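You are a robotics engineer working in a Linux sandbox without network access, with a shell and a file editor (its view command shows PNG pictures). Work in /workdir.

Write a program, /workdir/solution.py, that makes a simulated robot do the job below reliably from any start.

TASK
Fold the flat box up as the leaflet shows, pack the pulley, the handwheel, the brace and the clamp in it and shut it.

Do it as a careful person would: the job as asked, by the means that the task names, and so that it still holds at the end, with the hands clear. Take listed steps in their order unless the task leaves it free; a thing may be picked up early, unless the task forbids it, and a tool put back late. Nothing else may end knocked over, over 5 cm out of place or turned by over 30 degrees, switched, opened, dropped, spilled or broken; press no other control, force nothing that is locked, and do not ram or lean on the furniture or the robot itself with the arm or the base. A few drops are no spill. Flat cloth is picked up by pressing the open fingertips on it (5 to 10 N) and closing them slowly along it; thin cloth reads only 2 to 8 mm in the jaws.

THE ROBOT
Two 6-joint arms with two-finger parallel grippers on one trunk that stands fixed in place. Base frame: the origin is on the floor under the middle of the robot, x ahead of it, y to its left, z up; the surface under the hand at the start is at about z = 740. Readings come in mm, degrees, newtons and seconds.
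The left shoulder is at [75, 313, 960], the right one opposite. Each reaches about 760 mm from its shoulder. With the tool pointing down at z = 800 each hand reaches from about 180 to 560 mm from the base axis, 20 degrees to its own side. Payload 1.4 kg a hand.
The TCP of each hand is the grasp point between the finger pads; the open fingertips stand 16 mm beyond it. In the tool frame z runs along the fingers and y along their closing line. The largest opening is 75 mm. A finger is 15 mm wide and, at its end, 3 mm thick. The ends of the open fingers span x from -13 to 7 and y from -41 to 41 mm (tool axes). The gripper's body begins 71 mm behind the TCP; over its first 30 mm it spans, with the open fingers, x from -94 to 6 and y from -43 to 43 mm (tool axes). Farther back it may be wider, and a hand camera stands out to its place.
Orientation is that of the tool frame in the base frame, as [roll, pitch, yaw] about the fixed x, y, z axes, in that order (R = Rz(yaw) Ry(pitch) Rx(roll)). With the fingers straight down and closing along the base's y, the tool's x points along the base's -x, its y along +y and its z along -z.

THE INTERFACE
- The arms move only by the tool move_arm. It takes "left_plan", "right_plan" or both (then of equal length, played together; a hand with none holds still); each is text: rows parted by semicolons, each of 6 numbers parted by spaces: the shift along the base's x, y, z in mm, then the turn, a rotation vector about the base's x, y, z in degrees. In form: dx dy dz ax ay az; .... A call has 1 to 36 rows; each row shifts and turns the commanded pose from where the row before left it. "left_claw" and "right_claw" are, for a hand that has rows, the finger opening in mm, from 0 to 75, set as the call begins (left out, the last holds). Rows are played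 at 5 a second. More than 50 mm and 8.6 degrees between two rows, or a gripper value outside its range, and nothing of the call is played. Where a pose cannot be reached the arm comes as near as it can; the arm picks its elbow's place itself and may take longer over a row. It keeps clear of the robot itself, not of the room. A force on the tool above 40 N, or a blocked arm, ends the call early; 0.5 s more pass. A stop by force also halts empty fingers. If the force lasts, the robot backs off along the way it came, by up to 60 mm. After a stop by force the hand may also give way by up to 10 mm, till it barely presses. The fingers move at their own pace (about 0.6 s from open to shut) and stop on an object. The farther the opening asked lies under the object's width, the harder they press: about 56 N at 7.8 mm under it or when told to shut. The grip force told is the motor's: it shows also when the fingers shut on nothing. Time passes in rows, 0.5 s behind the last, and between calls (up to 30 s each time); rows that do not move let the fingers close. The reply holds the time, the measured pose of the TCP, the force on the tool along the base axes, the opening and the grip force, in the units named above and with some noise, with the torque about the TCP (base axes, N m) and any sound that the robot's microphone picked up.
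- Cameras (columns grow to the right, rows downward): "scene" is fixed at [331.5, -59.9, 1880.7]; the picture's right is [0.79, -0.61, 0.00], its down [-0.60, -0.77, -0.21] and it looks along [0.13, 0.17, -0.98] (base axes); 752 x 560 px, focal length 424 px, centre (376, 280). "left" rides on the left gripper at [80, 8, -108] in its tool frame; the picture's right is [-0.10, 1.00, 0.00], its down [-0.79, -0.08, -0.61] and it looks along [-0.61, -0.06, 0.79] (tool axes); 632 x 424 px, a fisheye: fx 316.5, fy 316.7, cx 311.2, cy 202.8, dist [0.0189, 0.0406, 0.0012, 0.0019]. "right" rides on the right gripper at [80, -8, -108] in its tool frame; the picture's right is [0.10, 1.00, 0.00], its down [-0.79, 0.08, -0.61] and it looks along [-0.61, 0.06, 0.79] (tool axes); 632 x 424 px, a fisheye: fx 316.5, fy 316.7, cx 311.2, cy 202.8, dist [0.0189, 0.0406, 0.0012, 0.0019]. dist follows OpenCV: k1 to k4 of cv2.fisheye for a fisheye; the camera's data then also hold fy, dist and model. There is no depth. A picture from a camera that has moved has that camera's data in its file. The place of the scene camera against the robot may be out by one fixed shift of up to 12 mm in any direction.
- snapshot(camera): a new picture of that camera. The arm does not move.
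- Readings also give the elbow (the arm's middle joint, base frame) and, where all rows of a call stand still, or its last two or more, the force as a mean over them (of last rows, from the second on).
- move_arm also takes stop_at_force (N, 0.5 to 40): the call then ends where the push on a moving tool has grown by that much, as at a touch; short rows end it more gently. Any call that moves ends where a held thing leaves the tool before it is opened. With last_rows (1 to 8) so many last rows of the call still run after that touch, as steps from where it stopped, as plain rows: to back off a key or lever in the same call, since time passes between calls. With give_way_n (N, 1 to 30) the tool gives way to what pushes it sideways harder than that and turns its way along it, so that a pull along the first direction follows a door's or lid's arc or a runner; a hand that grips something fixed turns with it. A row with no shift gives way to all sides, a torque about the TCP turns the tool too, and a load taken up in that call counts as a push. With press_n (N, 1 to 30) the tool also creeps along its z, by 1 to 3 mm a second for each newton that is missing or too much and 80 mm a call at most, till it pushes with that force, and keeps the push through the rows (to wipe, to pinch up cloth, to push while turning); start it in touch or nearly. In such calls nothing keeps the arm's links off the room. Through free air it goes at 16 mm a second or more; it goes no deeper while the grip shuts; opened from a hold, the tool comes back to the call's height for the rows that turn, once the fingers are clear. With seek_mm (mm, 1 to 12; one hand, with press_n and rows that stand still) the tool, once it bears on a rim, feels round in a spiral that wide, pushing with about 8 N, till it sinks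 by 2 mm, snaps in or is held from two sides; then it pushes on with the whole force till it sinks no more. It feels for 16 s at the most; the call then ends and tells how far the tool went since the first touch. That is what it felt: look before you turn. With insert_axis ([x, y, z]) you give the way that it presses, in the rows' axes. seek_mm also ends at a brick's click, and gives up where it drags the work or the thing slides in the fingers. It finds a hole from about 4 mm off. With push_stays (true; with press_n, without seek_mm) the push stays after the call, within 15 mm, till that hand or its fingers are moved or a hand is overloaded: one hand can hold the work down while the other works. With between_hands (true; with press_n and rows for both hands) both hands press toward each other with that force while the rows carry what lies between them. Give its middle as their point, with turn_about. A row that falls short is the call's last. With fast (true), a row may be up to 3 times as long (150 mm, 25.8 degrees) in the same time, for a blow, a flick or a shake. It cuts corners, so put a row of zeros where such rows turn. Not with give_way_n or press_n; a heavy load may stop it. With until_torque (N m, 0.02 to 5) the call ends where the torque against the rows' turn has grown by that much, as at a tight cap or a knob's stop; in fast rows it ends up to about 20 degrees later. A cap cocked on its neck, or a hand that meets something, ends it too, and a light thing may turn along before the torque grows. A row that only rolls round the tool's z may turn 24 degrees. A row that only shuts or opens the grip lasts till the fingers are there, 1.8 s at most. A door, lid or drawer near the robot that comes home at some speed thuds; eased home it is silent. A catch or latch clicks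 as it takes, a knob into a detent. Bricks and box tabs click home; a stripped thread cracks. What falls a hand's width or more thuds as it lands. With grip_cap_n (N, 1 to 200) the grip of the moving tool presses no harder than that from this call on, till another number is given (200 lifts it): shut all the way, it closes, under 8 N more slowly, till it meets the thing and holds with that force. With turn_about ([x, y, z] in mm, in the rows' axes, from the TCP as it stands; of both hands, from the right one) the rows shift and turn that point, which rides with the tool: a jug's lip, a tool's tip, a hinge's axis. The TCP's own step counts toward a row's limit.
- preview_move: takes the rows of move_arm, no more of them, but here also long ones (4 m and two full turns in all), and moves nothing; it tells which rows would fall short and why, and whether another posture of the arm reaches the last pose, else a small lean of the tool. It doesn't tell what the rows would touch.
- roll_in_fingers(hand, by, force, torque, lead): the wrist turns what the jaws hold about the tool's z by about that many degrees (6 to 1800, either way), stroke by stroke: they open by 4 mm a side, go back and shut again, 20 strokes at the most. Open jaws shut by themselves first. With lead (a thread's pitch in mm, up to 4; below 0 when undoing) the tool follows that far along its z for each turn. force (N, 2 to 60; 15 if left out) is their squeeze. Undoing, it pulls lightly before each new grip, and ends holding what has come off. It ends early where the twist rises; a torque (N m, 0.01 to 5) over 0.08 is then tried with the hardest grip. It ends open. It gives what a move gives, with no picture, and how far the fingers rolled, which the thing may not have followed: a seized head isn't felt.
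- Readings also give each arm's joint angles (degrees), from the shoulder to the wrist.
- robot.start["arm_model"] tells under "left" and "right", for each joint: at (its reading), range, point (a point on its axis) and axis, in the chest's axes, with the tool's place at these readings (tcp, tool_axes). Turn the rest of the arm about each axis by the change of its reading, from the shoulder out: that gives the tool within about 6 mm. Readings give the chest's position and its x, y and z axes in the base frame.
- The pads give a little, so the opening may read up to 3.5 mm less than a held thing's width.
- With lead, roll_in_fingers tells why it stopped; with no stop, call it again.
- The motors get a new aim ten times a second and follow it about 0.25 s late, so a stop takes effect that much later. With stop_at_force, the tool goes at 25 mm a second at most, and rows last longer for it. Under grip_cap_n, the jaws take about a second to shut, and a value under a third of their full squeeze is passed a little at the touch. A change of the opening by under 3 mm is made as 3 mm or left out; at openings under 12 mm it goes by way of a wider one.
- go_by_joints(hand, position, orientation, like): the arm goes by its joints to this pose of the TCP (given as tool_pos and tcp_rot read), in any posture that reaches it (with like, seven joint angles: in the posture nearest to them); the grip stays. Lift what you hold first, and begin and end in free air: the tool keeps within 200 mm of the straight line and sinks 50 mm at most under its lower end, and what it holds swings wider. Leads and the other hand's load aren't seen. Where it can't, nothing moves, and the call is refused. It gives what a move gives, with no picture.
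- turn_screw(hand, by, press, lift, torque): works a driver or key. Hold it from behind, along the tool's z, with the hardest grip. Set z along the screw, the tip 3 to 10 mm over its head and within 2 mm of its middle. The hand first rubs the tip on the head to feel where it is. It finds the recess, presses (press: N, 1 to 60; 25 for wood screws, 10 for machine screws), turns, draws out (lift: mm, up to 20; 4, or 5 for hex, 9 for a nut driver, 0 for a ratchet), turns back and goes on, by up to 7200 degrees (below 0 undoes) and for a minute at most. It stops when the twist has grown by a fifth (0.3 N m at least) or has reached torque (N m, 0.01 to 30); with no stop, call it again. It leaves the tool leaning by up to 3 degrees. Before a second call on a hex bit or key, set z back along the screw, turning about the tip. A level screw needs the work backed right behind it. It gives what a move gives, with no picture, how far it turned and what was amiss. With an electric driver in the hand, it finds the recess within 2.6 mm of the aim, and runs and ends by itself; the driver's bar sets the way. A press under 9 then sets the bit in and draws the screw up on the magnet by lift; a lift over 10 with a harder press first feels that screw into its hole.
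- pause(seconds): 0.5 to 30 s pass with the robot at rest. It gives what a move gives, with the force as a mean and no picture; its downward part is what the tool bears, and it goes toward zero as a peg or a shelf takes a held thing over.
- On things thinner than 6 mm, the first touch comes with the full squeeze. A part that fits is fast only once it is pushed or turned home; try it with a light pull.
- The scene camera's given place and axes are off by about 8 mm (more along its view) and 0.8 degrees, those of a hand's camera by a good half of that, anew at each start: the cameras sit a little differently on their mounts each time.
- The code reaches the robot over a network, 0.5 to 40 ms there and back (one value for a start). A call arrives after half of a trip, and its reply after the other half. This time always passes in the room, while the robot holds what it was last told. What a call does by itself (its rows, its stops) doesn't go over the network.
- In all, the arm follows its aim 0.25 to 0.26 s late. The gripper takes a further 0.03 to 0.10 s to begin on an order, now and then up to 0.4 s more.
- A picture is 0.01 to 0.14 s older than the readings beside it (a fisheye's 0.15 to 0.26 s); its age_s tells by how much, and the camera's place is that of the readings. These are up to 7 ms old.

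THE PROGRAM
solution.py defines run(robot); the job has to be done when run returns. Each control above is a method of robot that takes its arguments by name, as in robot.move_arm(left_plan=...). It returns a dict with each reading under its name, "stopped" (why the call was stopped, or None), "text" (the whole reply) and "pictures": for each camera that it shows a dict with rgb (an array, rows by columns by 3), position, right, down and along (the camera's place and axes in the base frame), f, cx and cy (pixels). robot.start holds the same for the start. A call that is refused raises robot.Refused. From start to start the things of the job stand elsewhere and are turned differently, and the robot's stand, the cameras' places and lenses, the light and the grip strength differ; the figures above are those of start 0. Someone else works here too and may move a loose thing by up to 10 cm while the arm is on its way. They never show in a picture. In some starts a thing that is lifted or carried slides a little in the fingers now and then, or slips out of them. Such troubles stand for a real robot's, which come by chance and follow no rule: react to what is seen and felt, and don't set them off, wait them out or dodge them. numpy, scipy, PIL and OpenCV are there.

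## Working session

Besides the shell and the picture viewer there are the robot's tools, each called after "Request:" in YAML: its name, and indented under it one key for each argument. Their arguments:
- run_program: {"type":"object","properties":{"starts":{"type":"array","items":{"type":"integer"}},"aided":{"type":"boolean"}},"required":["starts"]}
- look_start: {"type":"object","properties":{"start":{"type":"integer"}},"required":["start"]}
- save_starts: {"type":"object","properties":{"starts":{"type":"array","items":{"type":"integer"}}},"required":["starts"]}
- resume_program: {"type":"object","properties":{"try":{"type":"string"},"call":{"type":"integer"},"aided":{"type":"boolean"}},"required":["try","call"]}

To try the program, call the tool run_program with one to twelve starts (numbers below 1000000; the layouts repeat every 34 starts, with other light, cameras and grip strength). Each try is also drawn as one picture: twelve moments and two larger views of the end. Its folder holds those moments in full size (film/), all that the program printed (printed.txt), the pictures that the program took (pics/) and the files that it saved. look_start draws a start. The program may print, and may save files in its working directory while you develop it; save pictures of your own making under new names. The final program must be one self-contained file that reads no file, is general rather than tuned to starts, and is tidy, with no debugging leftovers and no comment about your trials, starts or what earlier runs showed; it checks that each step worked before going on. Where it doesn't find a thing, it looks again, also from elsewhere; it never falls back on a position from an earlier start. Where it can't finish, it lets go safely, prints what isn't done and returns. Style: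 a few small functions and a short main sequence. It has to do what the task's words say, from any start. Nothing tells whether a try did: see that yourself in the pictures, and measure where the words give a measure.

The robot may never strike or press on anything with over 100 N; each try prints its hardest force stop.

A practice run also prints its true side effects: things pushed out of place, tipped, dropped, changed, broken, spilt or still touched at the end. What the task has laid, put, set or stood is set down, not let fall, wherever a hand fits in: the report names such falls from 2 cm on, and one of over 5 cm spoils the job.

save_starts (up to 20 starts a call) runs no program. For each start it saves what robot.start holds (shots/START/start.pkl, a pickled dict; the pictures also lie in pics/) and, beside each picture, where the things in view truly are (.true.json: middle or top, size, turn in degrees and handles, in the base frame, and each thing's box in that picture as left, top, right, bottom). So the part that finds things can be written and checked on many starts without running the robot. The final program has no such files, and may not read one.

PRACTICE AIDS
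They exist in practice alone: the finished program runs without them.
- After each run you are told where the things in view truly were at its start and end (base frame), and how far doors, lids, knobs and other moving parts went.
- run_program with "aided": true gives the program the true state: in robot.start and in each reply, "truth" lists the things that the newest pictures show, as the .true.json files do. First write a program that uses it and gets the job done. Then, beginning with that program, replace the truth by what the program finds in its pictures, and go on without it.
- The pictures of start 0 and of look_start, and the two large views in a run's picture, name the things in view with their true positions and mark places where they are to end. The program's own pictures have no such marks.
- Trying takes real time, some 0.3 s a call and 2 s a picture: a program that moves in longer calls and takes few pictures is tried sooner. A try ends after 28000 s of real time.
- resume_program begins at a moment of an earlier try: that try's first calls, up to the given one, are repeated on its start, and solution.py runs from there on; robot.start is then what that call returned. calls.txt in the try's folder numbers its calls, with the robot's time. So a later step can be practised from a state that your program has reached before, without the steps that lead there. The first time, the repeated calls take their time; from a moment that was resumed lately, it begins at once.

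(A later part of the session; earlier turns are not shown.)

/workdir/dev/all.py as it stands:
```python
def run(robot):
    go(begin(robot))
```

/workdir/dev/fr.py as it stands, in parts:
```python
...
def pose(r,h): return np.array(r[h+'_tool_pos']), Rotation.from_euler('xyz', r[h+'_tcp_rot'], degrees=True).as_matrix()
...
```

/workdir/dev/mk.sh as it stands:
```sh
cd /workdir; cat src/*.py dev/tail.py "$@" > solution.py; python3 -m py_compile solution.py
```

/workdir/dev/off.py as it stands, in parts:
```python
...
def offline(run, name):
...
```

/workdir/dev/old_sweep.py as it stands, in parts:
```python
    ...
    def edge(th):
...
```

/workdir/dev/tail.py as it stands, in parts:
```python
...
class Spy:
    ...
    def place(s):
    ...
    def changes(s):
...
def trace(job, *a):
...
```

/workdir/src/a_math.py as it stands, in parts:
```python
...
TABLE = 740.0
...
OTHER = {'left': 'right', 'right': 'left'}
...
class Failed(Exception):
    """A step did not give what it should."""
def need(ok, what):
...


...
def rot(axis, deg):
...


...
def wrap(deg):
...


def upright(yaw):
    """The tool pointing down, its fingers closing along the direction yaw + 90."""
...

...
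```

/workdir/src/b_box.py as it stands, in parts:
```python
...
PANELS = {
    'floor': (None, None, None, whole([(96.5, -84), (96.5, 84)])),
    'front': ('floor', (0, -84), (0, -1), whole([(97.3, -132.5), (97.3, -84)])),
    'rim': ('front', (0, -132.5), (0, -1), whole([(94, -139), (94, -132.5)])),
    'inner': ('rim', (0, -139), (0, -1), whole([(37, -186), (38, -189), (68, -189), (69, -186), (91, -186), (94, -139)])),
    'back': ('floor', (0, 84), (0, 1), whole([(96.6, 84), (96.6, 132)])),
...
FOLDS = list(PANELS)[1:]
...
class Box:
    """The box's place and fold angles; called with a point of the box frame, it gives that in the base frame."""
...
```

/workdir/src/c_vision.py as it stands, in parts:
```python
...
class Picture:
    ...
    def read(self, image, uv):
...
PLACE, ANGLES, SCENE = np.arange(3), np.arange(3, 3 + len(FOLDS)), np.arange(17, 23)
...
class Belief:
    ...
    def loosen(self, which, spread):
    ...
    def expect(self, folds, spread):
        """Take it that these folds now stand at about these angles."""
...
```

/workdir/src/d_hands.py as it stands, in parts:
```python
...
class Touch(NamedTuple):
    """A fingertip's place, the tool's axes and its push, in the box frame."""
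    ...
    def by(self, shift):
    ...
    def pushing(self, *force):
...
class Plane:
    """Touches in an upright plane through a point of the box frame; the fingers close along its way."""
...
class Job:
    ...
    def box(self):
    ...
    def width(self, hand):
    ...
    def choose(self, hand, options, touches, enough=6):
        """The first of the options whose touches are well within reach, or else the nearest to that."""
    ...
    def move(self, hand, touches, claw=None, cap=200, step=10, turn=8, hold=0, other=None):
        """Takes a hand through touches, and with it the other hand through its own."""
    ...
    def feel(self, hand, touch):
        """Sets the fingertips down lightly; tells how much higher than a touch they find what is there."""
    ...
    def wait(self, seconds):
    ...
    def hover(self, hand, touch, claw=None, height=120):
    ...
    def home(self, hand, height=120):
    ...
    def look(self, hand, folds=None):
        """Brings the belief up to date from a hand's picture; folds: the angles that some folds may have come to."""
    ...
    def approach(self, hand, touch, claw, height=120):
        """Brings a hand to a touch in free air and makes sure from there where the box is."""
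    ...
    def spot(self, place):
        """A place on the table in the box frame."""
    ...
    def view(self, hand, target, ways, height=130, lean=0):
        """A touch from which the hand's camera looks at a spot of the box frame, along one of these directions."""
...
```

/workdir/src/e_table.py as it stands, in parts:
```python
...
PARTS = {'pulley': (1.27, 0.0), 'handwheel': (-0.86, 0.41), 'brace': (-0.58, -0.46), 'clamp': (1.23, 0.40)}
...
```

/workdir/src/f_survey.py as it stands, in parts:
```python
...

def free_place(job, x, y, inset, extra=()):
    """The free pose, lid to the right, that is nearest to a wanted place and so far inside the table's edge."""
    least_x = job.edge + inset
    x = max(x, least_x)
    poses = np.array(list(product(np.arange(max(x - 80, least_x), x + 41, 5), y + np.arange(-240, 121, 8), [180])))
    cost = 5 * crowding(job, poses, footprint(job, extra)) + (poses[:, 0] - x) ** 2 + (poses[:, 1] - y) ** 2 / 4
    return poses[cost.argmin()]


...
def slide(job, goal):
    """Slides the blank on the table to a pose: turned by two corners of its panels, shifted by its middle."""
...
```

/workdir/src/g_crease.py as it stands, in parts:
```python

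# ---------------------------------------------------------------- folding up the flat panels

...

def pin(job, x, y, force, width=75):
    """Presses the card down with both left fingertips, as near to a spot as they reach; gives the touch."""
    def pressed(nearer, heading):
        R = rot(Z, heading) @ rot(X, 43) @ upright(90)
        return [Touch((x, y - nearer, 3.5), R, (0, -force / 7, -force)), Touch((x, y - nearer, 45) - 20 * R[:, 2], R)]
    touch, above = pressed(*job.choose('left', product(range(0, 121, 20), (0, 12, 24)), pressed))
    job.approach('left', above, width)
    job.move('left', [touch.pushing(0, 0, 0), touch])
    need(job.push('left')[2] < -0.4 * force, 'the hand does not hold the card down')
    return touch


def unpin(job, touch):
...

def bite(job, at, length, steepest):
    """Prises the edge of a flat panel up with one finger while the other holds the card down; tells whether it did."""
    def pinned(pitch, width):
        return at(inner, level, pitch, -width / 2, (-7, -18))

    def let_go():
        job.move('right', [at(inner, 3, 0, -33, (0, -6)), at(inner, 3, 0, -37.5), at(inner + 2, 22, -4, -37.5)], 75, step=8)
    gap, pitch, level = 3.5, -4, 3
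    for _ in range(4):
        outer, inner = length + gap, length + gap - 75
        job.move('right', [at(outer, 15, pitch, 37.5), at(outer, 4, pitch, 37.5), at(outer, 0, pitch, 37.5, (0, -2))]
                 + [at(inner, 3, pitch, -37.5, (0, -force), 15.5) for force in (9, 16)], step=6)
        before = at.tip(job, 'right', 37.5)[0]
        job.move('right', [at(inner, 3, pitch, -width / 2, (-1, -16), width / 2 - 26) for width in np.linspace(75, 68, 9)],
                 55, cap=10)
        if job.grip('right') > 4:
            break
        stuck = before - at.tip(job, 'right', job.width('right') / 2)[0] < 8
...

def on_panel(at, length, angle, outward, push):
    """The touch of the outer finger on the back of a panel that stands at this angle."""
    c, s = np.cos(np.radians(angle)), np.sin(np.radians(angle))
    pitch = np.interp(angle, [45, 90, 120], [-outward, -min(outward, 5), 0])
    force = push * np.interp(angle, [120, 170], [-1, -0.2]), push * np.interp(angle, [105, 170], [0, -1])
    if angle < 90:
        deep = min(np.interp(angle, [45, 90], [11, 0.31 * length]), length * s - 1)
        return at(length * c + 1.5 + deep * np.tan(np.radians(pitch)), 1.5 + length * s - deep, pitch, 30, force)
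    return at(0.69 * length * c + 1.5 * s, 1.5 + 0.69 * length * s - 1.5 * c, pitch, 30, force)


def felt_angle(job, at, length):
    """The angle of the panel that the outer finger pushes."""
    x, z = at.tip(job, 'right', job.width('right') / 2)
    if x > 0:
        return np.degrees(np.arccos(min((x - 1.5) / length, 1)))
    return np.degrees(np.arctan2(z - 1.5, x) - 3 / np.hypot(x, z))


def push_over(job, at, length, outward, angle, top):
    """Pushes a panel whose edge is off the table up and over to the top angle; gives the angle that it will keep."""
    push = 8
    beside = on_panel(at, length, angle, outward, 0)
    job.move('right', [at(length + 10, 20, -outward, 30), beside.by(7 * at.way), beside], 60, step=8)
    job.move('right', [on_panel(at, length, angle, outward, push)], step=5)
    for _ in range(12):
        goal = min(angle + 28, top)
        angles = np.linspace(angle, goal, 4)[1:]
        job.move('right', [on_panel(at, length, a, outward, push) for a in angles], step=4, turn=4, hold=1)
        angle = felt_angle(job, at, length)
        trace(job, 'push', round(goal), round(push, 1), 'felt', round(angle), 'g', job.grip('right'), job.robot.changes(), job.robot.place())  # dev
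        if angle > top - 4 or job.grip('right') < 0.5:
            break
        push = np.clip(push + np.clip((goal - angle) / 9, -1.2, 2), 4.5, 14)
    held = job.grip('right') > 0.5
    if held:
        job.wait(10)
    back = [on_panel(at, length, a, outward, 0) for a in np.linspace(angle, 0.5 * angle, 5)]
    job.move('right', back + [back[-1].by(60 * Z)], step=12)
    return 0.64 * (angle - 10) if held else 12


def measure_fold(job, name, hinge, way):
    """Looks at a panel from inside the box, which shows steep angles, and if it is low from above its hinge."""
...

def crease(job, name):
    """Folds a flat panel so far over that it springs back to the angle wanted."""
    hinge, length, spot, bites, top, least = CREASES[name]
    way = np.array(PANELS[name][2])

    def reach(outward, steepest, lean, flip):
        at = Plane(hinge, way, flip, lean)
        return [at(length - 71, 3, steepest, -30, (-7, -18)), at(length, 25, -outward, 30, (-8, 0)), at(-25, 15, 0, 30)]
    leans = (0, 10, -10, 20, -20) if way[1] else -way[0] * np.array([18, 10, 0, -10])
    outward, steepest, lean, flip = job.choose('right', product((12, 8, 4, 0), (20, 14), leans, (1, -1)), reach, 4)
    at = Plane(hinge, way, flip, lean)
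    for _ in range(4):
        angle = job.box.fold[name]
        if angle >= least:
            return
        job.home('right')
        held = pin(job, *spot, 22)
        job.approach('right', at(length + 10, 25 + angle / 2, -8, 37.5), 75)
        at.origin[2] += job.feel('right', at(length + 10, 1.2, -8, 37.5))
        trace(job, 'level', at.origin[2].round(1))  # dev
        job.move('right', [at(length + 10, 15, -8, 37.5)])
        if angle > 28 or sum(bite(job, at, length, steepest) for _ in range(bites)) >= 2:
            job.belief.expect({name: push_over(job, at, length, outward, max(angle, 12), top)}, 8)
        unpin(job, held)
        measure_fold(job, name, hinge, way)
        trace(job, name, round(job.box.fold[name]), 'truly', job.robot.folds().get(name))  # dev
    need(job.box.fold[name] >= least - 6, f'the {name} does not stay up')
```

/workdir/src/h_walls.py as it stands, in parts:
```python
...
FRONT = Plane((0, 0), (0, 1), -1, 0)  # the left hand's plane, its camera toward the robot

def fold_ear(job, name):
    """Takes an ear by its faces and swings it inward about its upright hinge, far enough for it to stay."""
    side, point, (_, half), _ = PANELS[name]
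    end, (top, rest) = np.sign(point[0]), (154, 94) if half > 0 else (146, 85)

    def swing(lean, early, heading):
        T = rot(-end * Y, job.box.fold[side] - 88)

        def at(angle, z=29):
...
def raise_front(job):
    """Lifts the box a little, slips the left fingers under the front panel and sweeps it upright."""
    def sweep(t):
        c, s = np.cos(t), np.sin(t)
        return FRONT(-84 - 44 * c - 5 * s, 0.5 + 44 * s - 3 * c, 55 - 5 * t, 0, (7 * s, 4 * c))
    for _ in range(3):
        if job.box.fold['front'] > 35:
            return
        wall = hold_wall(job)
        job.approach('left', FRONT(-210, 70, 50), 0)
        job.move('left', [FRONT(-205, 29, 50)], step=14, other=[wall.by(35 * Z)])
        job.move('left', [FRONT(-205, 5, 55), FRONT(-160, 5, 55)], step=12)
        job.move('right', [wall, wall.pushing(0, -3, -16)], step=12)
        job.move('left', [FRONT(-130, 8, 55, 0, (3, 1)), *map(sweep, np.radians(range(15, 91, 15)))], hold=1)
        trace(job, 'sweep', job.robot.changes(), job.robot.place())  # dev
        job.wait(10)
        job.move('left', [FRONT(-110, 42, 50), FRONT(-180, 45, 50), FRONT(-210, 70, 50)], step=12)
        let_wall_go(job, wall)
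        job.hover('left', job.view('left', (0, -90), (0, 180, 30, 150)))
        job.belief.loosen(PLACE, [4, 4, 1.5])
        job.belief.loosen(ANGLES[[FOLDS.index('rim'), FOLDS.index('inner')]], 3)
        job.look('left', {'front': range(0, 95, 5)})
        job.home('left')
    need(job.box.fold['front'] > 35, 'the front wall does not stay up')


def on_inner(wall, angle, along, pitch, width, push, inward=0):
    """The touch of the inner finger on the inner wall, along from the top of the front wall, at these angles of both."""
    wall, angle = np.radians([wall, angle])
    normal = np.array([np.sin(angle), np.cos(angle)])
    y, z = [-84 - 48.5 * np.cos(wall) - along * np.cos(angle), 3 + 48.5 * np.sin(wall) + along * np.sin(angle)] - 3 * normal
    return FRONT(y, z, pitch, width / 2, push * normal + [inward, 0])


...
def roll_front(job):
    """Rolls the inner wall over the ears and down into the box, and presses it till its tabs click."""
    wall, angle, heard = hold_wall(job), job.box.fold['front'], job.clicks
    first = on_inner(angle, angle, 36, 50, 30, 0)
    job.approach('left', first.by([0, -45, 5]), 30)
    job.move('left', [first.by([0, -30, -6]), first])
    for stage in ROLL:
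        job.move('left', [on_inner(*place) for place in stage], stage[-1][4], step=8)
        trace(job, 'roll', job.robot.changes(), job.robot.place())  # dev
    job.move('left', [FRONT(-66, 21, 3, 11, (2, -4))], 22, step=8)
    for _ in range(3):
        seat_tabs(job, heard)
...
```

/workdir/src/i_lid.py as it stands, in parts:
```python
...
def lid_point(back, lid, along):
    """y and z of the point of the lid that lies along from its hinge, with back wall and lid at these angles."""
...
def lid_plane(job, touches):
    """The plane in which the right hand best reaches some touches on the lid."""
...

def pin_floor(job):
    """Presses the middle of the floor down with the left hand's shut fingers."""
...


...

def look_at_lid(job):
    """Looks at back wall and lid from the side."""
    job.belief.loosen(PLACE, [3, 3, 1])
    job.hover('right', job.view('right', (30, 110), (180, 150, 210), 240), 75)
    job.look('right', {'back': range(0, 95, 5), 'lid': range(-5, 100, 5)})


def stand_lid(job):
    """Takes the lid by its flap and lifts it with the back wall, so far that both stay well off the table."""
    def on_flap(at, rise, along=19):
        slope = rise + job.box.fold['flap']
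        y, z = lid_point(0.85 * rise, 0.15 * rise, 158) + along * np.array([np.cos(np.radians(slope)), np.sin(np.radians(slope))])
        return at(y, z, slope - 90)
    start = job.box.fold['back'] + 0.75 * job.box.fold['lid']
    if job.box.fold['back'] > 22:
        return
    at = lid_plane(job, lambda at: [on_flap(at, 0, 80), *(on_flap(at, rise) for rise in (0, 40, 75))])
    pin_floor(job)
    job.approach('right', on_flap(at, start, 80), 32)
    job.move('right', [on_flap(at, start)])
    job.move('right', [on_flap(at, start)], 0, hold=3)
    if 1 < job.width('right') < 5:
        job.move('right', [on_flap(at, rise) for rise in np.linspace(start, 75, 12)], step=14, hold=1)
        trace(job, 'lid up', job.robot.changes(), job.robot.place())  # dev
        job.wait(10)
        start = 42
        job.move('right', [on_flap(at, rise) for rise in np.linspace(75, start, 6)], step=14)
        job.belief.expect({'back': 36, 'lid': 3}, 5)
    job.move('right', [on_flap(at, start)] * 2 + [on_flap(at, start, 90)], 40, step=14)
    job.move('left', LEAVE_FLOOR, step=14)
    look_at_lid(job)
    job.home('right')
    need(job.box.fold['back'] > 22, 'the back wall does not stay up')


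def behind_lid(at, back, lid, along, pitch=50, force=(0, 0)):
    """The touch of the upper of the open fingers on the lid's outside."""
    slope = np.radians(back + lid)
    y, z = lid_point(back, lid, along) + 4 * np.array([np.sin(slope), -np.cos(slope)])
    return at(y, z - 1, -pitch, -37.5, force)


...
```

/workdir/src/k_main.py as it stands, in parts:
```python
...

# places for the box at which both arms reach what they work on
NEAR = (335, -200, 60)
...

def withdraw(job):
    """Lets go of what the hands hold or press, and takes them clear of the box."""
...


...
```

```bash
cd /workdir; cp -r src dev/src_ctx11; python3 - <<'EOF'
import re
p='src/h_walls.py'; s=open(p).read()
a=s.index('def fold_ear'); b=s.index('def on_inner')
s=s[:a]+'''def bend(job, name, at, top, rest, early=0):
    """Takes a panel by its faces and swings it to the top angle, from which it springs back to the rest angle.

    at(angle, back) is the right hand's touch on the panel, drawn back by so much.
    """
    angle = max(job.box.fold[name], 0)
    job.approach('right', at(angle, 52), 60)
    job.move('right', [at(angle)], step=14)
    job.move('right', [at(max(angle, early))], 0, hold=3)
    done = 1 < job.width('right') < 5
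    if done:
        done = job.move('right', [at(a) for a in np.linspace(max(angle, early), top, 17)[1:]], hold=1)
        trace(job, name, 'top', job.robot.changes(), job.robot.place())  # dev
        job.wait(10)
        done, angle = done and 1 < job.width('right') < 5, rest
        job.move('right', [at(a) for a in np.linspace(top, rest, 8)[1:]])
    job.move('right', [at(angle), at(angle), at(angle, 56)], 30, step=15)
    need(done, f'the {name} has not followed the fingers')
    job.belief.expect({name: rest - 2}, 4)
    job.belief.loosen(PLACE, [3, 3, 1])


def fold_ear(job, name):
    """Swings an ear inward about its upright hinge while the left hand holds the blank down."""
    side, point, (_, half), _ = PANELS[name]
    end = np.sign(point[0])

    def swing(lean, early, heading):
        T = rot(-end * Y, job.box.fold[side] - 88)

        def at(angle, back=0):
            reach = [0.1 * end * back, 0, 29 + back] + 42 * half * rot(Z, end * half * angle) @ Y
            return Touch([96.5 * end, 81 * half, 1.5] + T @ reach,
                         T @ rot(Z, end * half * max(angle, early)) @ rot(end * X, lean) @ upright(heading))
        return at
    options = sorted(product((0, 10, -10, 20, -20), (0, 15, 30), (90, -90)), key=lambda o: abs(o[0]) / 20 + o[1] / 30)
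    lean, early, heading = job.choose('right', options, lambda *o: [swing(*o)(0, 52), *map(swing(*o), range(0, 153, 38))], 4)
    job.home('right')
    held = pin(job, *((-60 * end, -165) if half < 0 else (0, -100)), 12, 50)
    bend(job, name, swing(lean, early, heading), *((154, 94) if half > 0 else (146, 85)), early)
    unpin(job, held)
    job.belief.loosen(ANGLES[FOLDS.index(side)], 2)


# the planes in which each hand may take a wall by its faces: the near side wall, and the double front wall
HOLDS = {'right': [((96.5, 50), (1, 0), flip, lean) for lean, flip in product((-30, -20, -10), (1, -1))],
         'left': [((x, -80.7), (0, -1), 1, lean) for lean, x in product((0, 12, 24, -12), (0, 25, 50))]}


def riding(job, touch, pose):
    """Where a touch on the box comes to when the box is brought to a pose."""
    R = rot(Z, pose[2] - job.box.yaw)
    return Touch(job.spot(pose[:2]) + R @ touch.point, R @ touch.R)


def hold_wall(job, hand, goal=None):
    """Takes a wall by its faces, so that the hand could also bring the box to a goal; gives the touch."""
    def held(*plane):
        touches = [Plane(*plane)(x, z, 0) for x, z in ((10, 80), (10, 18), (0, 18))]
        return touches + [riding(job, touch, goal) for touch in touches if goal is not None]
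    above, beside, touch = held(*job.choose(hand, HOLDS[hand], held))[:3]
    job.approach(hand, above, 56)
    job.move(hand, [beside, touch], step=14)
    job.move(hand, [touch], 0, hold=3)
    need(abs(job.width(hand) - (3 if hand == 'right' else 10)) < (2 if hand == 'right' else 4), 'the wall is not in the fingers')
    return touch


def let_wall_go(job, hand, touch):
    job.move(hand, [touch])
    job.move(hand, [touch, touch, touch.by(70 * Z)], 40, step=14)


def carry(job, hand, goal):
    """Lifts the box a little by a wall and sets it down at a pose."""
    job.home(OTHER[hand])
    touch, here = hold_wall(job, hand, goal), job.belief.x[PLACE]
    miss = np.r_[(goal - here)[:2], wrap(goal[2] - here[2])]
    job.move(hand, [riding(job, touch.by(15 * Z), here + k * miss) for k in np.linspace(0, 1, 7)], step=12, turn=4, hold=1)
    job.belief.x[PLACE] += miss
    let_wall_go(job, hand, touch)
    job.belief.loosen(PLACE, [5, 5, 3])
    job.hover(hand, job.view(hand, (0, 40 if hand == 'right' else -60), range(0, 360, 45)), 75)
    job.look(hand)
    job.home(hand)


def sweep_up(job, hand, wall, raised, under, top):
    """Slips shut fingers under a flat panel while the other hand raises the box, and sweeps the panel up to an angle.

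    under(angle, out) is the fingers' touch under the panel, so far out toward its edge.
    """
    holder, outside = OTHER[hand], under(0, 45)
    job.approach(hand, outside.by(60 * Z), 0)
    job.move(hand, [outside.by(20 * Z)], step=14, other=[raised])
    job.move(hand, [outside, under(0)], step=12)
    job.move(hand, [under(4), under(8)], other=[wall, wall.pushing(0, 0, -14)])
    trace(job, 'under', job.robot.changes(), job.robot.place())  # dev
    job.move(hand, [under(angle) for angle in np.linspace(8, top, 13)[1:]], step=14, hold=1)
    trace(job, 'sweep', job.robot.changes(), job.robot.place())  # dev
    job.wait(10)
    job.move(hand, [*(under(k * top) for k in (0.85, 0.7, 0.55, 0.4)), under(0.4 * top, 60)], step=14)
    let_wall_go(job, holder, wall)
    job.home(holder)
    job.belief.loosen(PLACE, [4, 4, 1.5])


def raise_front(job):
    """Sweeps the front panel upright, so that it stays half way up."""
    def under(angle, out=0):
        c, s = np.cos(np.radians(angle)), np.sin(np.radians(angle))
        return FRONT(-84 - (80 + out) * c, max((80 + out) * s - 3 * c, 0) + 8 * c * c, 55 - angle / 15, 0, (2 * s, 2 * s * c))
    if job.box.fold['front'] < 35:
        wall = hold_wall(job, 'right')
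        sweep_up(job, 'left', wall, wall.by(42 * Z), under, 95)
        job.hover('left', job.view('left', (0, -90), (0, 180, 30, 150)))
        job.belief.loosen(ANGLES[[FOLDS.index('rim'), FOLDS.index('inner')]], 3)
        job.look('left', {'front': range(0, 95, 5)})
        job.home('left')
    need(job.box.fold['front'] > 35, 'the front wall does not stay up')


'''+s[b:]
s=s.replace("wall, angle, heard = hold_wall(job), job","wall, angle, heard = hold_wall(job, 'right'), job")
s=s.replace("    let_wall_go(job, wall)\n    need(job.clicks","    let_wall_go(job, 'right', wall)\n    job.home('right')\n    need(job.clicks")
s=re.sub(r"    def fine\(what\):  # dev\n.*\n","",s); s=re.sub(r" +fine\(.*\n","",s)
open(p,'w').write(s)

p='src/i_lid.py'; s=open(p).read()
a=s.index('def pin_floor'); b=s.index('def behind_lid')
s=s[:a]+'''def look_at_lid(job):
    """Looks at back wall and lid from the side."""
    job.belief.loosen(PLACE, [3, 3, 1])
    job.hover('right', job.view('right', (30, 110), (180, 150, 210), 240), 75)
    job.look('right', {'back': range(0, 95, 5), 'lid': range(-5, 100, 5)})


def raise_lid(job):
    """Sweeps the lid up with the back wall, so far that both stay well off the table."""
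    def sweep(at):
        def under(angle, out=0):
            y, z = lid_point(0.8 * angle, 0.2 * angle, 173 + out)
            return at(y, z + max(7 - angle, 0), -52)
        return under
    if job.box.fold['back'] < 30:
        at = lid_plane(job, lambda at: [sweep(at)(0, 45), *map(sweep(at), (0, 50, 105))])
        job.home('right')
        wall, tip = hold_wall(job, 'left'), rot(X, 10)
        sweep_up(job, 'right', wall, Touch(wall.point + [0, -3, 2], tip @ wall.R), sweep(at), 108)
        job.belief.expect({'back': 48, 'lid': 6}, 6)
        look_at_lid(job)
    need(job.box.fold['back'] > 30, 'the back wall does not stay up')


def astride(job, name, folds, point, way, camera):
    """The touch with a panel between the fingers at these folds; point and the tool's axes are given on the flat blank."""
    origin, R = Box([0, 0, 0, *{**job.box.fold, **folds}.values()]).frames[name]
    return Touch(origin + R @ point - TABLE * Z, R @ np.c_[camera, np.cross(way, camera), way])


def bend_on_lid(job, name, swing, options, top, rest):
    """Bends a panel of the raised lid, in the best of some ways, while the left hand holds the box."""
    option = job.choose('right', options, lambda *o: [swing(*o)(0, 52), *map(swing(*o), np.linspace(0, top, 6))])
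    job.home('right')
    wall = hold_wall(job, 'left')
    bend(job, name, swing(*option), top, rest)
    let_wall_go(job, 'left', wall)
    job.belief.loosen(ANGLES[[FOLDS.index('back'), FOLDS.index('lid')]], 3)


def fold_wing(job, name):
    """Swings a wing inward, taken from the lid's upper end."""
    end = np.sign(PANELS[name][1][0])

    def swing(tilt):
        R = rot(Z, -end * tilt)
        return lambda angle, back=0: astride(job, name, {name: angle}, [119.5 * end, 253 + back, 0], -R @ Y, -end * R @ X)
    bend_on_lid(job, name, swing, [(15,), (30,), (0,)], 155, 93)


def fold_flap(job):
    """Bends the flap part way in, and lowers the lid a little for the last of it."""
    def swing(tilt, flip):
        def at(angle, back=0):
            folds = {'flap': angle, 'back': job.box.fold['back'] - max(angle - 58, 0) / 2}
            return astride(job, 'flap', folds, [0, 304 + back, 0], -R @ Y, flip * R @ X)
        R = rot(Z, tilt)
        return at
    bend_on_lid(job, 'flap', swing, list(product((0, 15, -15, 30, -30), (1, -1))), 100, 58)
    job.home('left')
    look_at_lid(job)
    job.home('right')


'''+s[b:]
open(p,'w').write(s)

p='src/f_survey.py'; s=open(p).read()
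s=s.replace('''def free_place(job, x, y, inset, extra=()):
    """The free pose, lid to the right, that is''','''def free_place(job, x, y, yaw, inset, extra=()):
    """The free pose that is''').replace("y + np.arange(-240, 121, 8), [180])","y + np.arange(-240, 121, 8), [yaw])")
open(p,'w').write(s)

p='src/k_main.py'; s=open(p).read()
a=s.index('# places for'); b=s.index('def withdraw')
s=s[:a]+'''# places at which both arms reach what they work on: x, y, yaw, how far inside the table's edge, more room needed
FIRST = (365, -220, 180, 60)
INSIDE = (365, -220, 180, 174)
EARS = (365, -220, 180, 100, tuple((x, -235) for x in (-40, 0, 40, 90)))
LEFT = (360, -80, 180, 100, ((-40, 440), (40, 440)))
TURNED = (360, -80, 135, 110)
STEPS = [(None, survey), (FIRST, calibrate_left), (FIRST, crease, 'far side'), (INSIDE, crease, 'near side'),
         *((EARS, fold_ear, f'{end} {half} ear') for half in ('front', 'back') for end in ('far', 'near')),
         (EARS, raise_front), (LEFT, roll_front), (LEFT, raise_lid),
         (TURNED, fold_wing, 'far wing'), (TURNED, fold_wing, 'near wing'), (LEFT, fold_flap),
         *((LEFT, pack, part) for part in PARTS), (LEFT, shut)]


def bring(job, place):
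    """Brings the box to a place unless it is there."""
    if place not in job.places:
        job.places[place] = free_place(job, *place)
    for _ in range(4):
        miss = job.places[place] - job.belief.x[PLACE]
        if abs(miss[0]) < 14 and abs(miss[1]) < 30 and abs(wrap(miss[2])) < 8:
            return
        if job.box.fold['near side'] > 65:
            carry(job, 'left' if job.box.fold['inner'] > 80 else 'right', job.places[place])
        else:
            job.home('left')
            slide(job, job.places[place])
    raise Failed('the box does not get to its place')


'''+s[b:]
open(p,'w').write(s)
EOF
cat > dev/w3.py <<'EOF'
exec(open('/workdir/dev/off.py').read())
job,fake=offline('094_start1','survey')
class Got(Exception): pass
def trace_choice(job,hand,best): raise Got(best)
def margin(f,*a):
    try: f(job,*a)
    except Got as g: return g.args[0]
job.belief.x[23:]=0
def show(r): return [(round(m),*(np.round(np.hstack(o)).astype(int).tolist())) for m,o in r]
for back in (38,50):
 for yaw in (135,150):
  for y in (-80,-150):
   for x in (330,360,400):
    job.belief.x[:17]=0; job.belief.x[:3]=x,y,yaw
    job.belief.expect({'far side':89,'near side':89,'back':back,'lid':7},1)
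    print(back,yaw,x,y,show([margin(fold_wing,'far wing'),margin(fold_wing,'near wing'),margin(hold_wall,'left'),margin(hold_wall,'left',np.array([360,y,180]))]))
for y in (-80,-150):
   for x in (345,360,400):
    job.belief.x[:17]=0; job.belief.x[:3]=x,y,180
    r=[margin(raise_lid)]
    job.belief.expect({'far side':89,'near side':89,'back':48,'lid':7},1)
    print(x,y,show(r+[margin(fold_flap),margin(hold_wall,'left')]))
EOF
python3 dev/w3.py
```

```text
38 135 330 -80 [(6, 30), (8, 15), (14, 0, -81, 0, -1, 1, 0), (14, 0, -81, 0, -1, 1, 0)]
38 135 360 -80 [(6, 30), (10, 15), (15, 25, -81, 0, -1, 1, 0), (15, 25, -81, 0, -1, 1, 0)]
38 135 400 -80 [(8, 15), (13, 15), (13, 50, -81, 0, -1, 1, 0), (13, 50, -81, 0, -1, 1, 0)]
38 135 330 -150 [(0, 30), (11, 15), (14, 50, -81, 0, -1, 1, 0), (14, 50, -81, 0, -1, 1, 0)]
38 135 360 -150 [(-1, 30), (11, 15), (26, 25, -81, 0, -1, 1, -12), (26, 25, -81, 0, -1, 1, -12)]
38 135 400 -150 [(1, 15), (14, 30), (23, 50, -81, 0, -1, 1, -12), (23, 50, -81, 0, -1, 1, -12)]
38 150 330 -80 [(-2, 30), (14, 30), (22, 0, -81, 0, -1, 1, 0), (22, 0, -81, 0, -1, 1, 0)]
38 150 360 -80 [(-3, 15), (10, 30), (15, 0, -81, 0, -1, 1, 0), (15, 0, -81, 0, -1, 1, 0)]
38 150 400 -80 [(-1, 15), (1, 30), (12, 25, -81, 0, -1, 1, 0), (12, 25, -81, 0, -1, 1, 0)]
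38 150 330 -150 [(-14, 30), (-13, 15), (14, 25, -81, 0, -1, 1, 0), (14, 25, -81, 0, -1, 1, 0)]
38 150 360 -150 [(-18, 30), (-12, 15), (15, 50, -81, 0, -1, 1, 0), (15, 50, -81, 0, -1, 1, 0)]
38 150 400 -150 [(-22, 15), (0, 15), (21, 25, -81, 0, -1, 1, -12), (21, 25, -81, 0, -1, 1, -12)]
50 135 330 -80 [(18, 15), (21, 15), (14, 0, -81, 0, -1, 1, 0), (14, 0, -81, 0, -1, 1, 0)]
50 135 360 -80 [(21, 15), (24, 15), (15, 25, -81, 0, -1, 1, 0), (15, 25, -81, 0, -1, 1, 0)]
50 135 400 -80 [(25, 15), (25, 15), (13, 50, -81, 0, -1, 1, 0), (13, 50, -81, 0, -1, 1, 0)]
50 135 330 -150 [(12, 15), (9, 15), (14, 50, -81, 0, -1, 1, 0), (14, 50, -81, 0, -1, 1, 0)]
50 135 360 -150 [(12, 15), (11, 15), (26, 25, -81, 0, -1, 1, -12), (26, 25, -81, 0, -1, 1, -12)]
50 135 400 -150 [(13, 15), (14, 15), (23, 50, -81, 0, -1, 1, -12), (23, 50, -81, 0, -1, 1, -12)]
50 150 330 -80 [(10, 15), (11, 15), (22, 0, -81, 0, -1, 1, 0), (22, 0, -81, 0, -1, 1, 0)]
50 150 360 -80 [(8, 15), (12, 15), (15, 0, -81, 0, -1, 1, 0), (15, 0, -81, 0, -1, 1, 0)]
50 150 400 -80 [(7, 15), (10, 15), (12, 25, -81, 0, -1, 1, 0), (12, 25, -81, 0, -1, 1, 0)]
50 150 330 -150 [(-12, 30), (-3, 30), (14, 25, -81, 0, -1, 1, 0), (14, 25, -81, 0, -1, 1, 0)]
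50 150 360 -150 [(-13, 15), (-6, 30), (15, 50, -81, 0, -1, 1, 0), (15, 50, -81, 0, -1, 1, 0)]
50 150 400 -150 [(-10, 15), (-4, 30), (21, 25, -81, 0, -1, 1, -12), (21, 25, -81, 0, -1, 1, -12)]
345 -80 [(18, 0, 0, 0, 1, -1, 10), (19, -15, 1), (30, 0, -81, 0, -1, 1, 0)]
360 -80 [(16, 0, 0, 0, 1, -1, 10), (19, -15, 1), (28, 0, -81, 0, -1, 1, 0)]
400 -80 [(12, 0, 0, 0, 1, -1, 10), (19, -15, 1), (21, 0, -81, 0, -1, 1, 0)]
345 -150 [(11, 0, 0, 0, 1, -1, 20), (9, -15, 1), (20, 0, -81, 0, -1, 1, 0)]
360 -150 [(10, 0, 0, 0, 1, -1, 20), (9, -15, 1), (16, 0, -81, 0, -1, 1, 0)]
400 -150 [(7, 0, 0, 0, 1, -1, 20), (8, -15, 1), (12, 25, -81, 0, -1, 1, 0)]
```

```bash
cd /workdir; python3 - <<'EOF'
p='src/g_crease.py'; s=open(p).read()
a=s.index('# ---------------------------------------------------------------- folding'); b=s.index('def pin(')
s=s[:a]+'''# ---------------------------------------------------------------- the side walls

WALL = 48.2  # from a side's hinge to its edge


'''+s[b:]
s=s.replace("def bite(job, at, length, steepest):","def bite(job, at, steepest):").replace("outer, inner = length + gap, length + gap - 75","outer, inner = WALL + gap, WALL + gap - 75")
s=s.replace("def on_panel(at, length, angle, outward, push):","def on_panel(at, angle, outward, push):")
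s=s.replace("def felt_angle(job, at, length):","def felt_angle(job, at):").replace("def push_over(job, at, length, outward, angle, top):","def push_over(job, at, outward, angle, top=138):")
s=s.replace("on_panel(at, length, ","on_panel(at, ").replace("felt_angle(job, at, length)","felt_angle(job, at)")
a=s.index('def crease')
s=s[:a].replace('length','WALL')+'''def fold_side(job, name):
    """Folds a flat side so far over that it springs back to nearly upright."""
    way = np.array(PANELS[name][2])
    hinge = 96.5 * way + [0, 45]

    def reach(outward, steepest, lean, flip):
        at = Plane(hinge, way, flip, lean)
        return [at(WALL - 71, 3, steepest, -30, (-7, -18)), at(WALL, 25, -outward, 30, (-8, 0)), at(-25, 15, 0, 30)]
    options = product((12, 8, 4, 0), (20, 14), -way[0] * np.array([18, 10, 0, -10]), (1, -1))
    outward, steepest, lean, flip = job.choose('right', options, reach, 4)
    at = Plane(hinge, way, flip, lean)
    for _ in range(4):
        angle = job.box.fold[name]
        if angle >= 76:
            return
        job.home('right')
        held = pin(job, -38 * way[0], -60, 22)
        job.approach('right', at(WALL + 10, 25 + angle / 2, -8, 37.5), 75)
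        at.origin[2] += job.feel('right', at(WALL + 10, 1.2, -8, 37.5))
        trace(job, 'level', at.origin[2].round(1))  # dev
        job.move('right', [at(WALL + 10, 15, -8, 37.5)])
        if angle > 28 or all(bite(job, at, steepest) for _ in range(2)):
            job.belief.expect({name: push_over(job, at, outward, max(angle, 12))}, 8)
        unpin(job, held)
        measure_fold(job, name, hinge, way)
        trace(job, name, round(job.box.fold[name]), 'truly', job.robot.folds().get(name))  # dev
    need(job.box.fold[name] >= 70, f'the {name} does not stay up')
'''
open(p,'w').write(s)
p='src/k_main.py'; s=open(p).read()
s=s.replace('crease','fold_side').replace('TURNED = (360, -80, 135, 110)','TURNED = (370, -80, 132, 110)')
open(p,'w').write(s)
EOF
grep -n "WALL" src/g_crease.py | head -30; sh dev/mk.sh dev/all.py
```

```text
5:WALL = 48.2  # from a side's hinge to its edge
34:        outer, inner = WALL + gap, WALL + gap - 75
63:        deep = min(np.interp(angle, [45, 90], [11, 0.31 * WALL]), WALL * s - 1)
64:        return at(WALL * c + 1.5 + deep * np.tan(np.radians(pitch)), 1.5 + WALL * s - deep, pitch, 30, force)
65:    return at(0.69 * WALL * c + 1.5 * s, 1.5 + 0.69 * WALL * s - 1.5 * c, pitch, 30, force)
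72:        return np.degrees(np.arccos(min((x - 1.5) / WALL, 1)))
80:    job.move('right', [at(WALL + 10, 20, -outward, 30), beside.by(7 * at.way), beside], 60, step=8)
117:        return [at(WALL - 71, 3, steepest, -30, (-7, -18)), at(WALL, 25, -outward, 30, (-8, 0)), at(-25, 15, 0, 30)]
127:        job.approach('right', at(WALL + 10, 25 + angle / 2, -8, 37.5), 75)
128:        at.origin[2] += job.feel('right', at(WALL + 10, 1.2, -8, 37.5))
130:        job.move('right', [at(WALL + 10, 15, -8, 37.5)])
```

Request:
run_program:
  starts: [1,2,4]
  aided: true

```text
start 1: the program ran to its end; ended at 1119 s after 426 calls; force stops 2, the hardest at 43 N; side effects: flatbox right dust is still touched; picture: runs/096_start1/film.png
truly, at the start (base frame, mm): flat box middle [436.0, -255.0, 741.0], turned -149.0 degrees; pulley middle [416.0, 106.0, 753.0], turned -110.0 degrees; flat box inside top [437.0, -256.0, 743.0], turned -149.0 degrees; handwheel middle [389.0, 33.0, 753.0], turned -100.0 degrees; brace middle [489.0, 79.0, 753.0], turned -118.0 degrees; clamp middle [462.0, 6.0, 753.0], turned -85.0 degrees; flat box front wall middle [381.0, -162.0, 741.0], turned to -0.0 degrees (shut 90.0, open 0.0); flat box wall top middle [367.0, -138.0, 741.0], turned to -0.0 degrees (shut 90.0, open 0.0); flat box inner wall middle [353.0, -115.0, 741.0], turned to 0.0 degrees (shut 90.0, open 0.0); flat box right front ear middle [276.0, -222.0, 741.0], turned to -0.0 degrees (shut 90.0, open 0.0); order tray middle [439.0, 56.0, 745.0], turned -110.0 degrees; flat box left front ear middle [483.0, -99.0, 741.0], turned to -0.0 degrees (shut 90.0, open 0.0); flat box right side middle [333.0, -317.0, 741.0], turned to 0.0 degrees (shut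 90.0, open 0.0); flat box left side middle [540.0, -193.0, 741.0], turned to 0.0 degrees (shut 90.0, open 0.0); flat box back wall middle [492.0, -348.0, 741.0], turned to -0.0 degrees (shut 90.0, open 0.0); flat box right back ear middle [388.0, -409.0, 741.0], turned to 0.0 degrees (shut 90.0, open 0.0)
truly, at the end (base frame, mm): flat box middle [375.0, -149.0, 741.0], turned 131.0 degrees; pulley middle [416.0, 106.0, 753.0], turned -110.0 degrees; flat box inside top [374.0, -150.0, 743.0], turned 131.0 degrees; handwheel middle [389.0, 33.0, 753.0], turned -100.0 degrees; brace middle [489.0, 79.0, 753.0], turned -118.0 degrees; clamp middle [462.0, 6.0, 753.0], turned -85.0 degrees; flat box left lid wing middle [326.0, -338.0, 846.0], turned to 0.3 degrees (shut 90.0, open 0.0); flat box lid flap middle [212.0, -290.0, 925.0], turned to 1.1 degrees (shut 90.0, open 0.0); flat box lid middle [254.0, -254.0, 843.0], turned to 5.4 degrees (shut 90.0, open 0.0); flat box left back ear middle [360.0, -255.0, 766.0], turned to 89.7 degrees (shut 90.0, open 0.0); flat box back wall middle [300.0, -214.0, 760.0], turned to 50.0 degrees (shut 90.0, open 0.0); flat box right lid wing middle [180.0, -172.0, 846.0], turned to 0.3 degrees (shut 90.0, open 0.0); flat box left side middle [438.0, -222.0, 766.0], turned to 89.0 degrees (shut 90.0, open 0.0); flat box right back ear middle [268.0, -149.0, 766.0], turned to 89.8 degrees (shut 90.0, open 0.0); fan carrier middle [636.0, 439.0, 764.0], turned 0.0 degrees; folded teal t-shirt middle [461.0, -841.0, 771.0], turned -89.0 degrees
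truly, parts that move: flat box front wall turns from 90 (shut) to 0 (open) degrees: -0 at the start, -1.6 to 90.7 on the way, 89.4 at the end; flat box wall top turns from 90 (shut) to 0 (open) degrees: -0 at the start, -0.6 to 96.5 on the way, 84.6 at the end; flat box inner wall turns from 90 (shut) to 0 (open) degrees: 0 at the start, -0.1 to 104.4 on the way, 94.5 at the end; flat box right front ear turns from 90 (shut) to 0 (open) degrees: -0 at the start, -3.8 to 146 on the way, 89.6 at the end; flat box left front ear turns from 90 (shut) to 0 (open) degrees: -0 at the start, -9.2 to 145.1 on the way, 89.6 at the end; flat box right side turns from 90 (shut) to 0 (open) degrees: 0 at the start, 0 to 136.4 on the way, 89 at the end; flat box left side turns from 90 (shut) to 0 (open) degrees: 0 at the start, 0 to 138.9 on the way, 89 at the end; flat box back wall turns from 90 (shut) to 0 (open) degrees: -0 at the start, -1.5 to 58.4 on the way, 50 at the end
raise front: the left hand has met something
raise front: the left hand has met something
fold wing far wing: the box is not as expected
fold wing far wing: the box is not as expected
fold wing far wing: the box is not as expected
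fold wing far wing: the box is not as expected

start 2: the program ran to its end; ended at 1151 s after 420 calls; force stops 1, the hardest at 42 N; side effects: none; picture: runs/096_start2/film.png
truly, at the start (base frame, mm): flat box middle [381.0, -256.0, 741.0], turned -140.0 degrees; pulley middle [374.0, 225.0, 753.0], turned 180.0 degrees; flat box inside top [382.0, -257.0, 743.0], turned -140.0 degrees; handwheel middle [296.0, 225.0, 753.0], turned -170.0 degrees; brace middle [374.0, 147.0, 753.0], turned 172.0 degrees; clamp middle [296.0, 147.0, 753.0], turned -155.0 degrees; flat box wall top middle [293.0, -152.0, 741.0], turned to -0.0 degrees (shut 90.0, open 0.0); flat box inner wall middle [276.0, -131.0, 741.0], turned to -0.0 degrees (shut 90.0, open 0.0); flat box front wall middle [311.0, -173.0, 741.0], turned to -0.0 degrees (shut 90.0, open 0.0); order tray middle [335.0, 186.0, 745.0], turned 180.0 degrees; flat box left front ear middle [402.0, -94.0, 741.0], turned to -0.0 degrees (shut 90.0, open 0.0); flat box right front ear middle [218.0, -249.0, 741.0], turned to -0.0 degrees (shut 90.0, open 0.0); flat box left side middle [473.0, -178.0, 741.0], turned to 0.0 degrees (shut 90.0, open 0.0); flat box right side middle [288.0, -333.0, 741.0], turned to 0.0 degrees (shut 90.0, open 0.0); flat box back wall middle [450.0, -339.0, 741.0], turned to -0.0 degrees (shut 90.0, open 0.0); flat box left back ear middle [542.0, -261.0, 741.0], turned to 0.0 degrees (shut 90.0, open 0.0)
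truly, at the end (base frame, mm): flat box middle [362.0, -80.0, 741.0], turned -178.0 degrees; pulley middle [374.0, 225.0, 753.0], turned 180.0 degrees; flat box inside top [362.0, -81.0, 743.0], turned -178.0 degrees; handwheel middle [296.0, 225.0, 753.0], turned -170.0 degrees; brace middle [374.0, 147.0, 753.0], turned 172.0 degrees; clamp middle [296.0, 147.0, 753.0], turned -155.0 degrees; flat box lid flap middle [371.0, -336.0, 884.0], turned to -7.3 degrees (shut 90.0, open 0.0); flat box right lid wing middle [277.0, -256.0, 833.0], turned to 91.0 degrees (shut 90.0, open 0.0); flat box lid middle [369.0, -264.0, 818.0], turned to 18.1 degrees (shut 90.0, open 0.0); fan carrier middle [536.0, 489.0, 764.0], turned 0.0 degrees; flat box left lid wing middle [460.0, -250.0, 833.0], turned to 91.0 degrees (shut 90.0, open 0.0); folded teal t-shirt middle [361.0, -791.0, 771.0], turned -89.0 degrees; folded teal t-shirt middle [370.0, -787.0, 750.0], turned -91.0 degrees; flat box right back ear middle [295.0, -162.0, 766.0], turned to 91.2 degrees (shut 90.0, open 0.0); flat box back wall middle [366.0, -185.0, 752.0], turned to 26.0 degrees (shut 90.0, open 0.0); order tray middle [335.0, 186.0, 745.0], turned 180.0 degrees
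truly, parts that move: flat box wall top turns from 90 (shut) to 0 (open) degrees: -0 at the start, -0.4 to 97.1 on the way, 84.3 at the end; flat box inner wall turns from 90 (shut) to 0 (open) degrees: -0 at the start, -0 to 104.7 on the way, 94.8 at the end; flat box front wall turns from 90 (shut) to 0 (open) degrees: -0 at the start, -1.4 to 90.7 on the way, 89.4 at the end; flat box left front ear turns from 90 (shut) to 0 (open) degrees: -0 at the start, -3.7 to 145.6 on the way, 89.6 at the end; flat box right front ear turns from 90 (shut) to 0 (open) degrees: -0 at the start, -3.8 to 145.6 on the way, 89.6 at the end; flat box left side turns from 90 (shut) to 0 (open) degrees: 0 at the start, -0.1 to 136.3 on the way, 89.1 at the end; flat box right side turns from 90 (shut) to 0 (open) degrees: 0 at the start, 0 to 136.4 on the way, 89.1 at the end; flat box back wall turns from 90 (shut) to 0 (open) degrees: -0 at the start, -0.5 to 51.1 on the way, 26 at the end
fold side near side: the right hand has met something
fold wing far wing: the box is not as expected
fold wing near wing: the right hand does not get through
fold flap: the box is not as expected
fold flap: the box is not as expected
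fold flap: the box is not as expected
fold flap: the box is not as expected

start 4: the program ran to its end; ended at 165 s after 81 calls; force stops 0; side effects: none; picture: runs/096_start4/film.png
truly, at the start (base frame, mm): flat box middle [480.0, -304.0, 742.0], turned -19.0 degrees; pulley middle [301.0, 204.0, 753.0], turned -88.0 degrees; flat box inside top [481.0, -303.0, 744.0], turned -19.0 degrees; handwheel middle [303.0, 127.0, 753.0], turned -78.0 degrees; brace middle [379.0, 207.0, 753.0], turned -96.0 degrees; clamp middle [381.0, 129.0, 753.0], turned -63.0 degrees; flat box left back ear middle [401.0, -164.0, 742.0], turned to -0.0 degrees (shut 90.0, open 0.0); flat box left side middle [366.0, -266.0, 742.0], turned to 0.1 degrees (shut 90.0, open 0.0); order tray middle [341.0, 167.0, 745.0], turned -88.0 degrees; flat box left lid wing middle [444.0, -66.0, 742.0], turned to 0.0 degrees (shut 90.0, open 0.0); flat box back wall middle [515.0, -202.0, 742.0], turned to -0.1 degrees (shut 90.0, open 0.0); flat box left front ear middle [331.0, -370.0, 742.0], turned to 0.0 degrees (shut 90.0, open 0.0); flat box lid middle [548.0, -104.0, 742.0], turned to -0.0 degrees (shut 90.0, open 0.0); flat box front wall middle [445.0, -407.0, 742.0], turned to -0.0 degrees (shut 90.0, open 0.0); flat box wall top middle [436.0, -433.0, 742.0], turned to -0.0 degrees (shut 90.0, open 0.0); flat box lid flap middle [580.0, -11.0, 742.0], turned to -0.0 degrees (shut 90.0, open 0.0)
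truly, at the end (base frame, mm): flat box middle [242.0, -226.0, 742.0], turned -107.0 degrees; pulley middle [301.0, 204.0, 753.0], turned -88.0 degrees; flat box inside top [243.0, -227.0, 743.0], turned -107.0 degrees; handwheel middle [303.0, 127.0, 753.0], turned -78.0 degrees; brace middle [379.0, 207.0, 753.0], turned -96.0 degrees; clamp middle [381.0, 129.0, 753.0], turned -63.0 degrees; flat box right back ear middle [308.0, -373.0, 742.0], turned to 0.1 degrees (shut 90.0, open 0.0); flat box right side middle [205.0, -341.0, 742.0], turned to -0.0 degrees (shut 90.0, open 0.0); flat box right lid wing middle [413.0, -396.0, 742.0], turned to 0.1 degrees (shut 90.0, open 0.0); flat box right front ear middle [101.0, -308.0, 741.0], turned to -0.0 degrees (shut 90.0, open 0.0); flat box back wall middle [345.0, -258.0, 742.0], turned to 0.0 degrees (shut 90.0, open 0.0); flat box lid middle [443.0, -289.0, 742.0], turned to -0.0 degrees (shut 90.0, open 0.0); fan carrier middle [586.0, 489.0, 764.0], turned 0.0 degrees; folded teal t-shirt middle [411.0, -791.0, 771.0], turned -89.0 degrees; folded teal t-shirt middle [419.0, -787.0, 750.0], turned -91.0 degrees; flat box front wall middle [138.0, -194.0, 741.0], turned to -0.1 degrees (shut 90.0, open 0.0)
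truly, parts that move: flat box left back ear turns from 90 (shut) to 0 (open) degrees: -0 at the start, -0 to 0.2 on the way, 0.1 at the end; flat box left side turns from 90 (shut) to 0 (open) degrees: 0.1 at the start, -0.2 to 0.3 on the way, 0 at the end; flat box left lid wing turns from 90 (shut) to 0 (open) degrees: 0 at the start, 0 to 0.2 on the way, 0.2 at the end; flat box back wall turns from 90 (shut) to 0 (open) degrees: -0.1 at the start, -0.1 to 0.9 on the way, 0 at the end; flat box left front ear turns from 90 (shut) to 0 (open) degrees: 0 at the start, 0 to 0.1 on the way, 0.1 at the end; flat box lid turns from 90 (shut) to 0 (open) degrees: -0 at the start, -0.3 to 0.1 on the way, -0 at the end; flat box front wall turns from 90 (shut) to 0 (open) degrees: -0 at the start, -0.1 to 0.1 on the way, -0.1 at the end; flat box wall top turns from 90 (shut) to 0 (open) degrees: -0 at the start, -0 to -0 on the way, -0 at the end
calibrate left: the box is not as expected
calibrate left: the box has been moved
calibrate left: the box is not as expected
calibrate left: the box is not as expected
```

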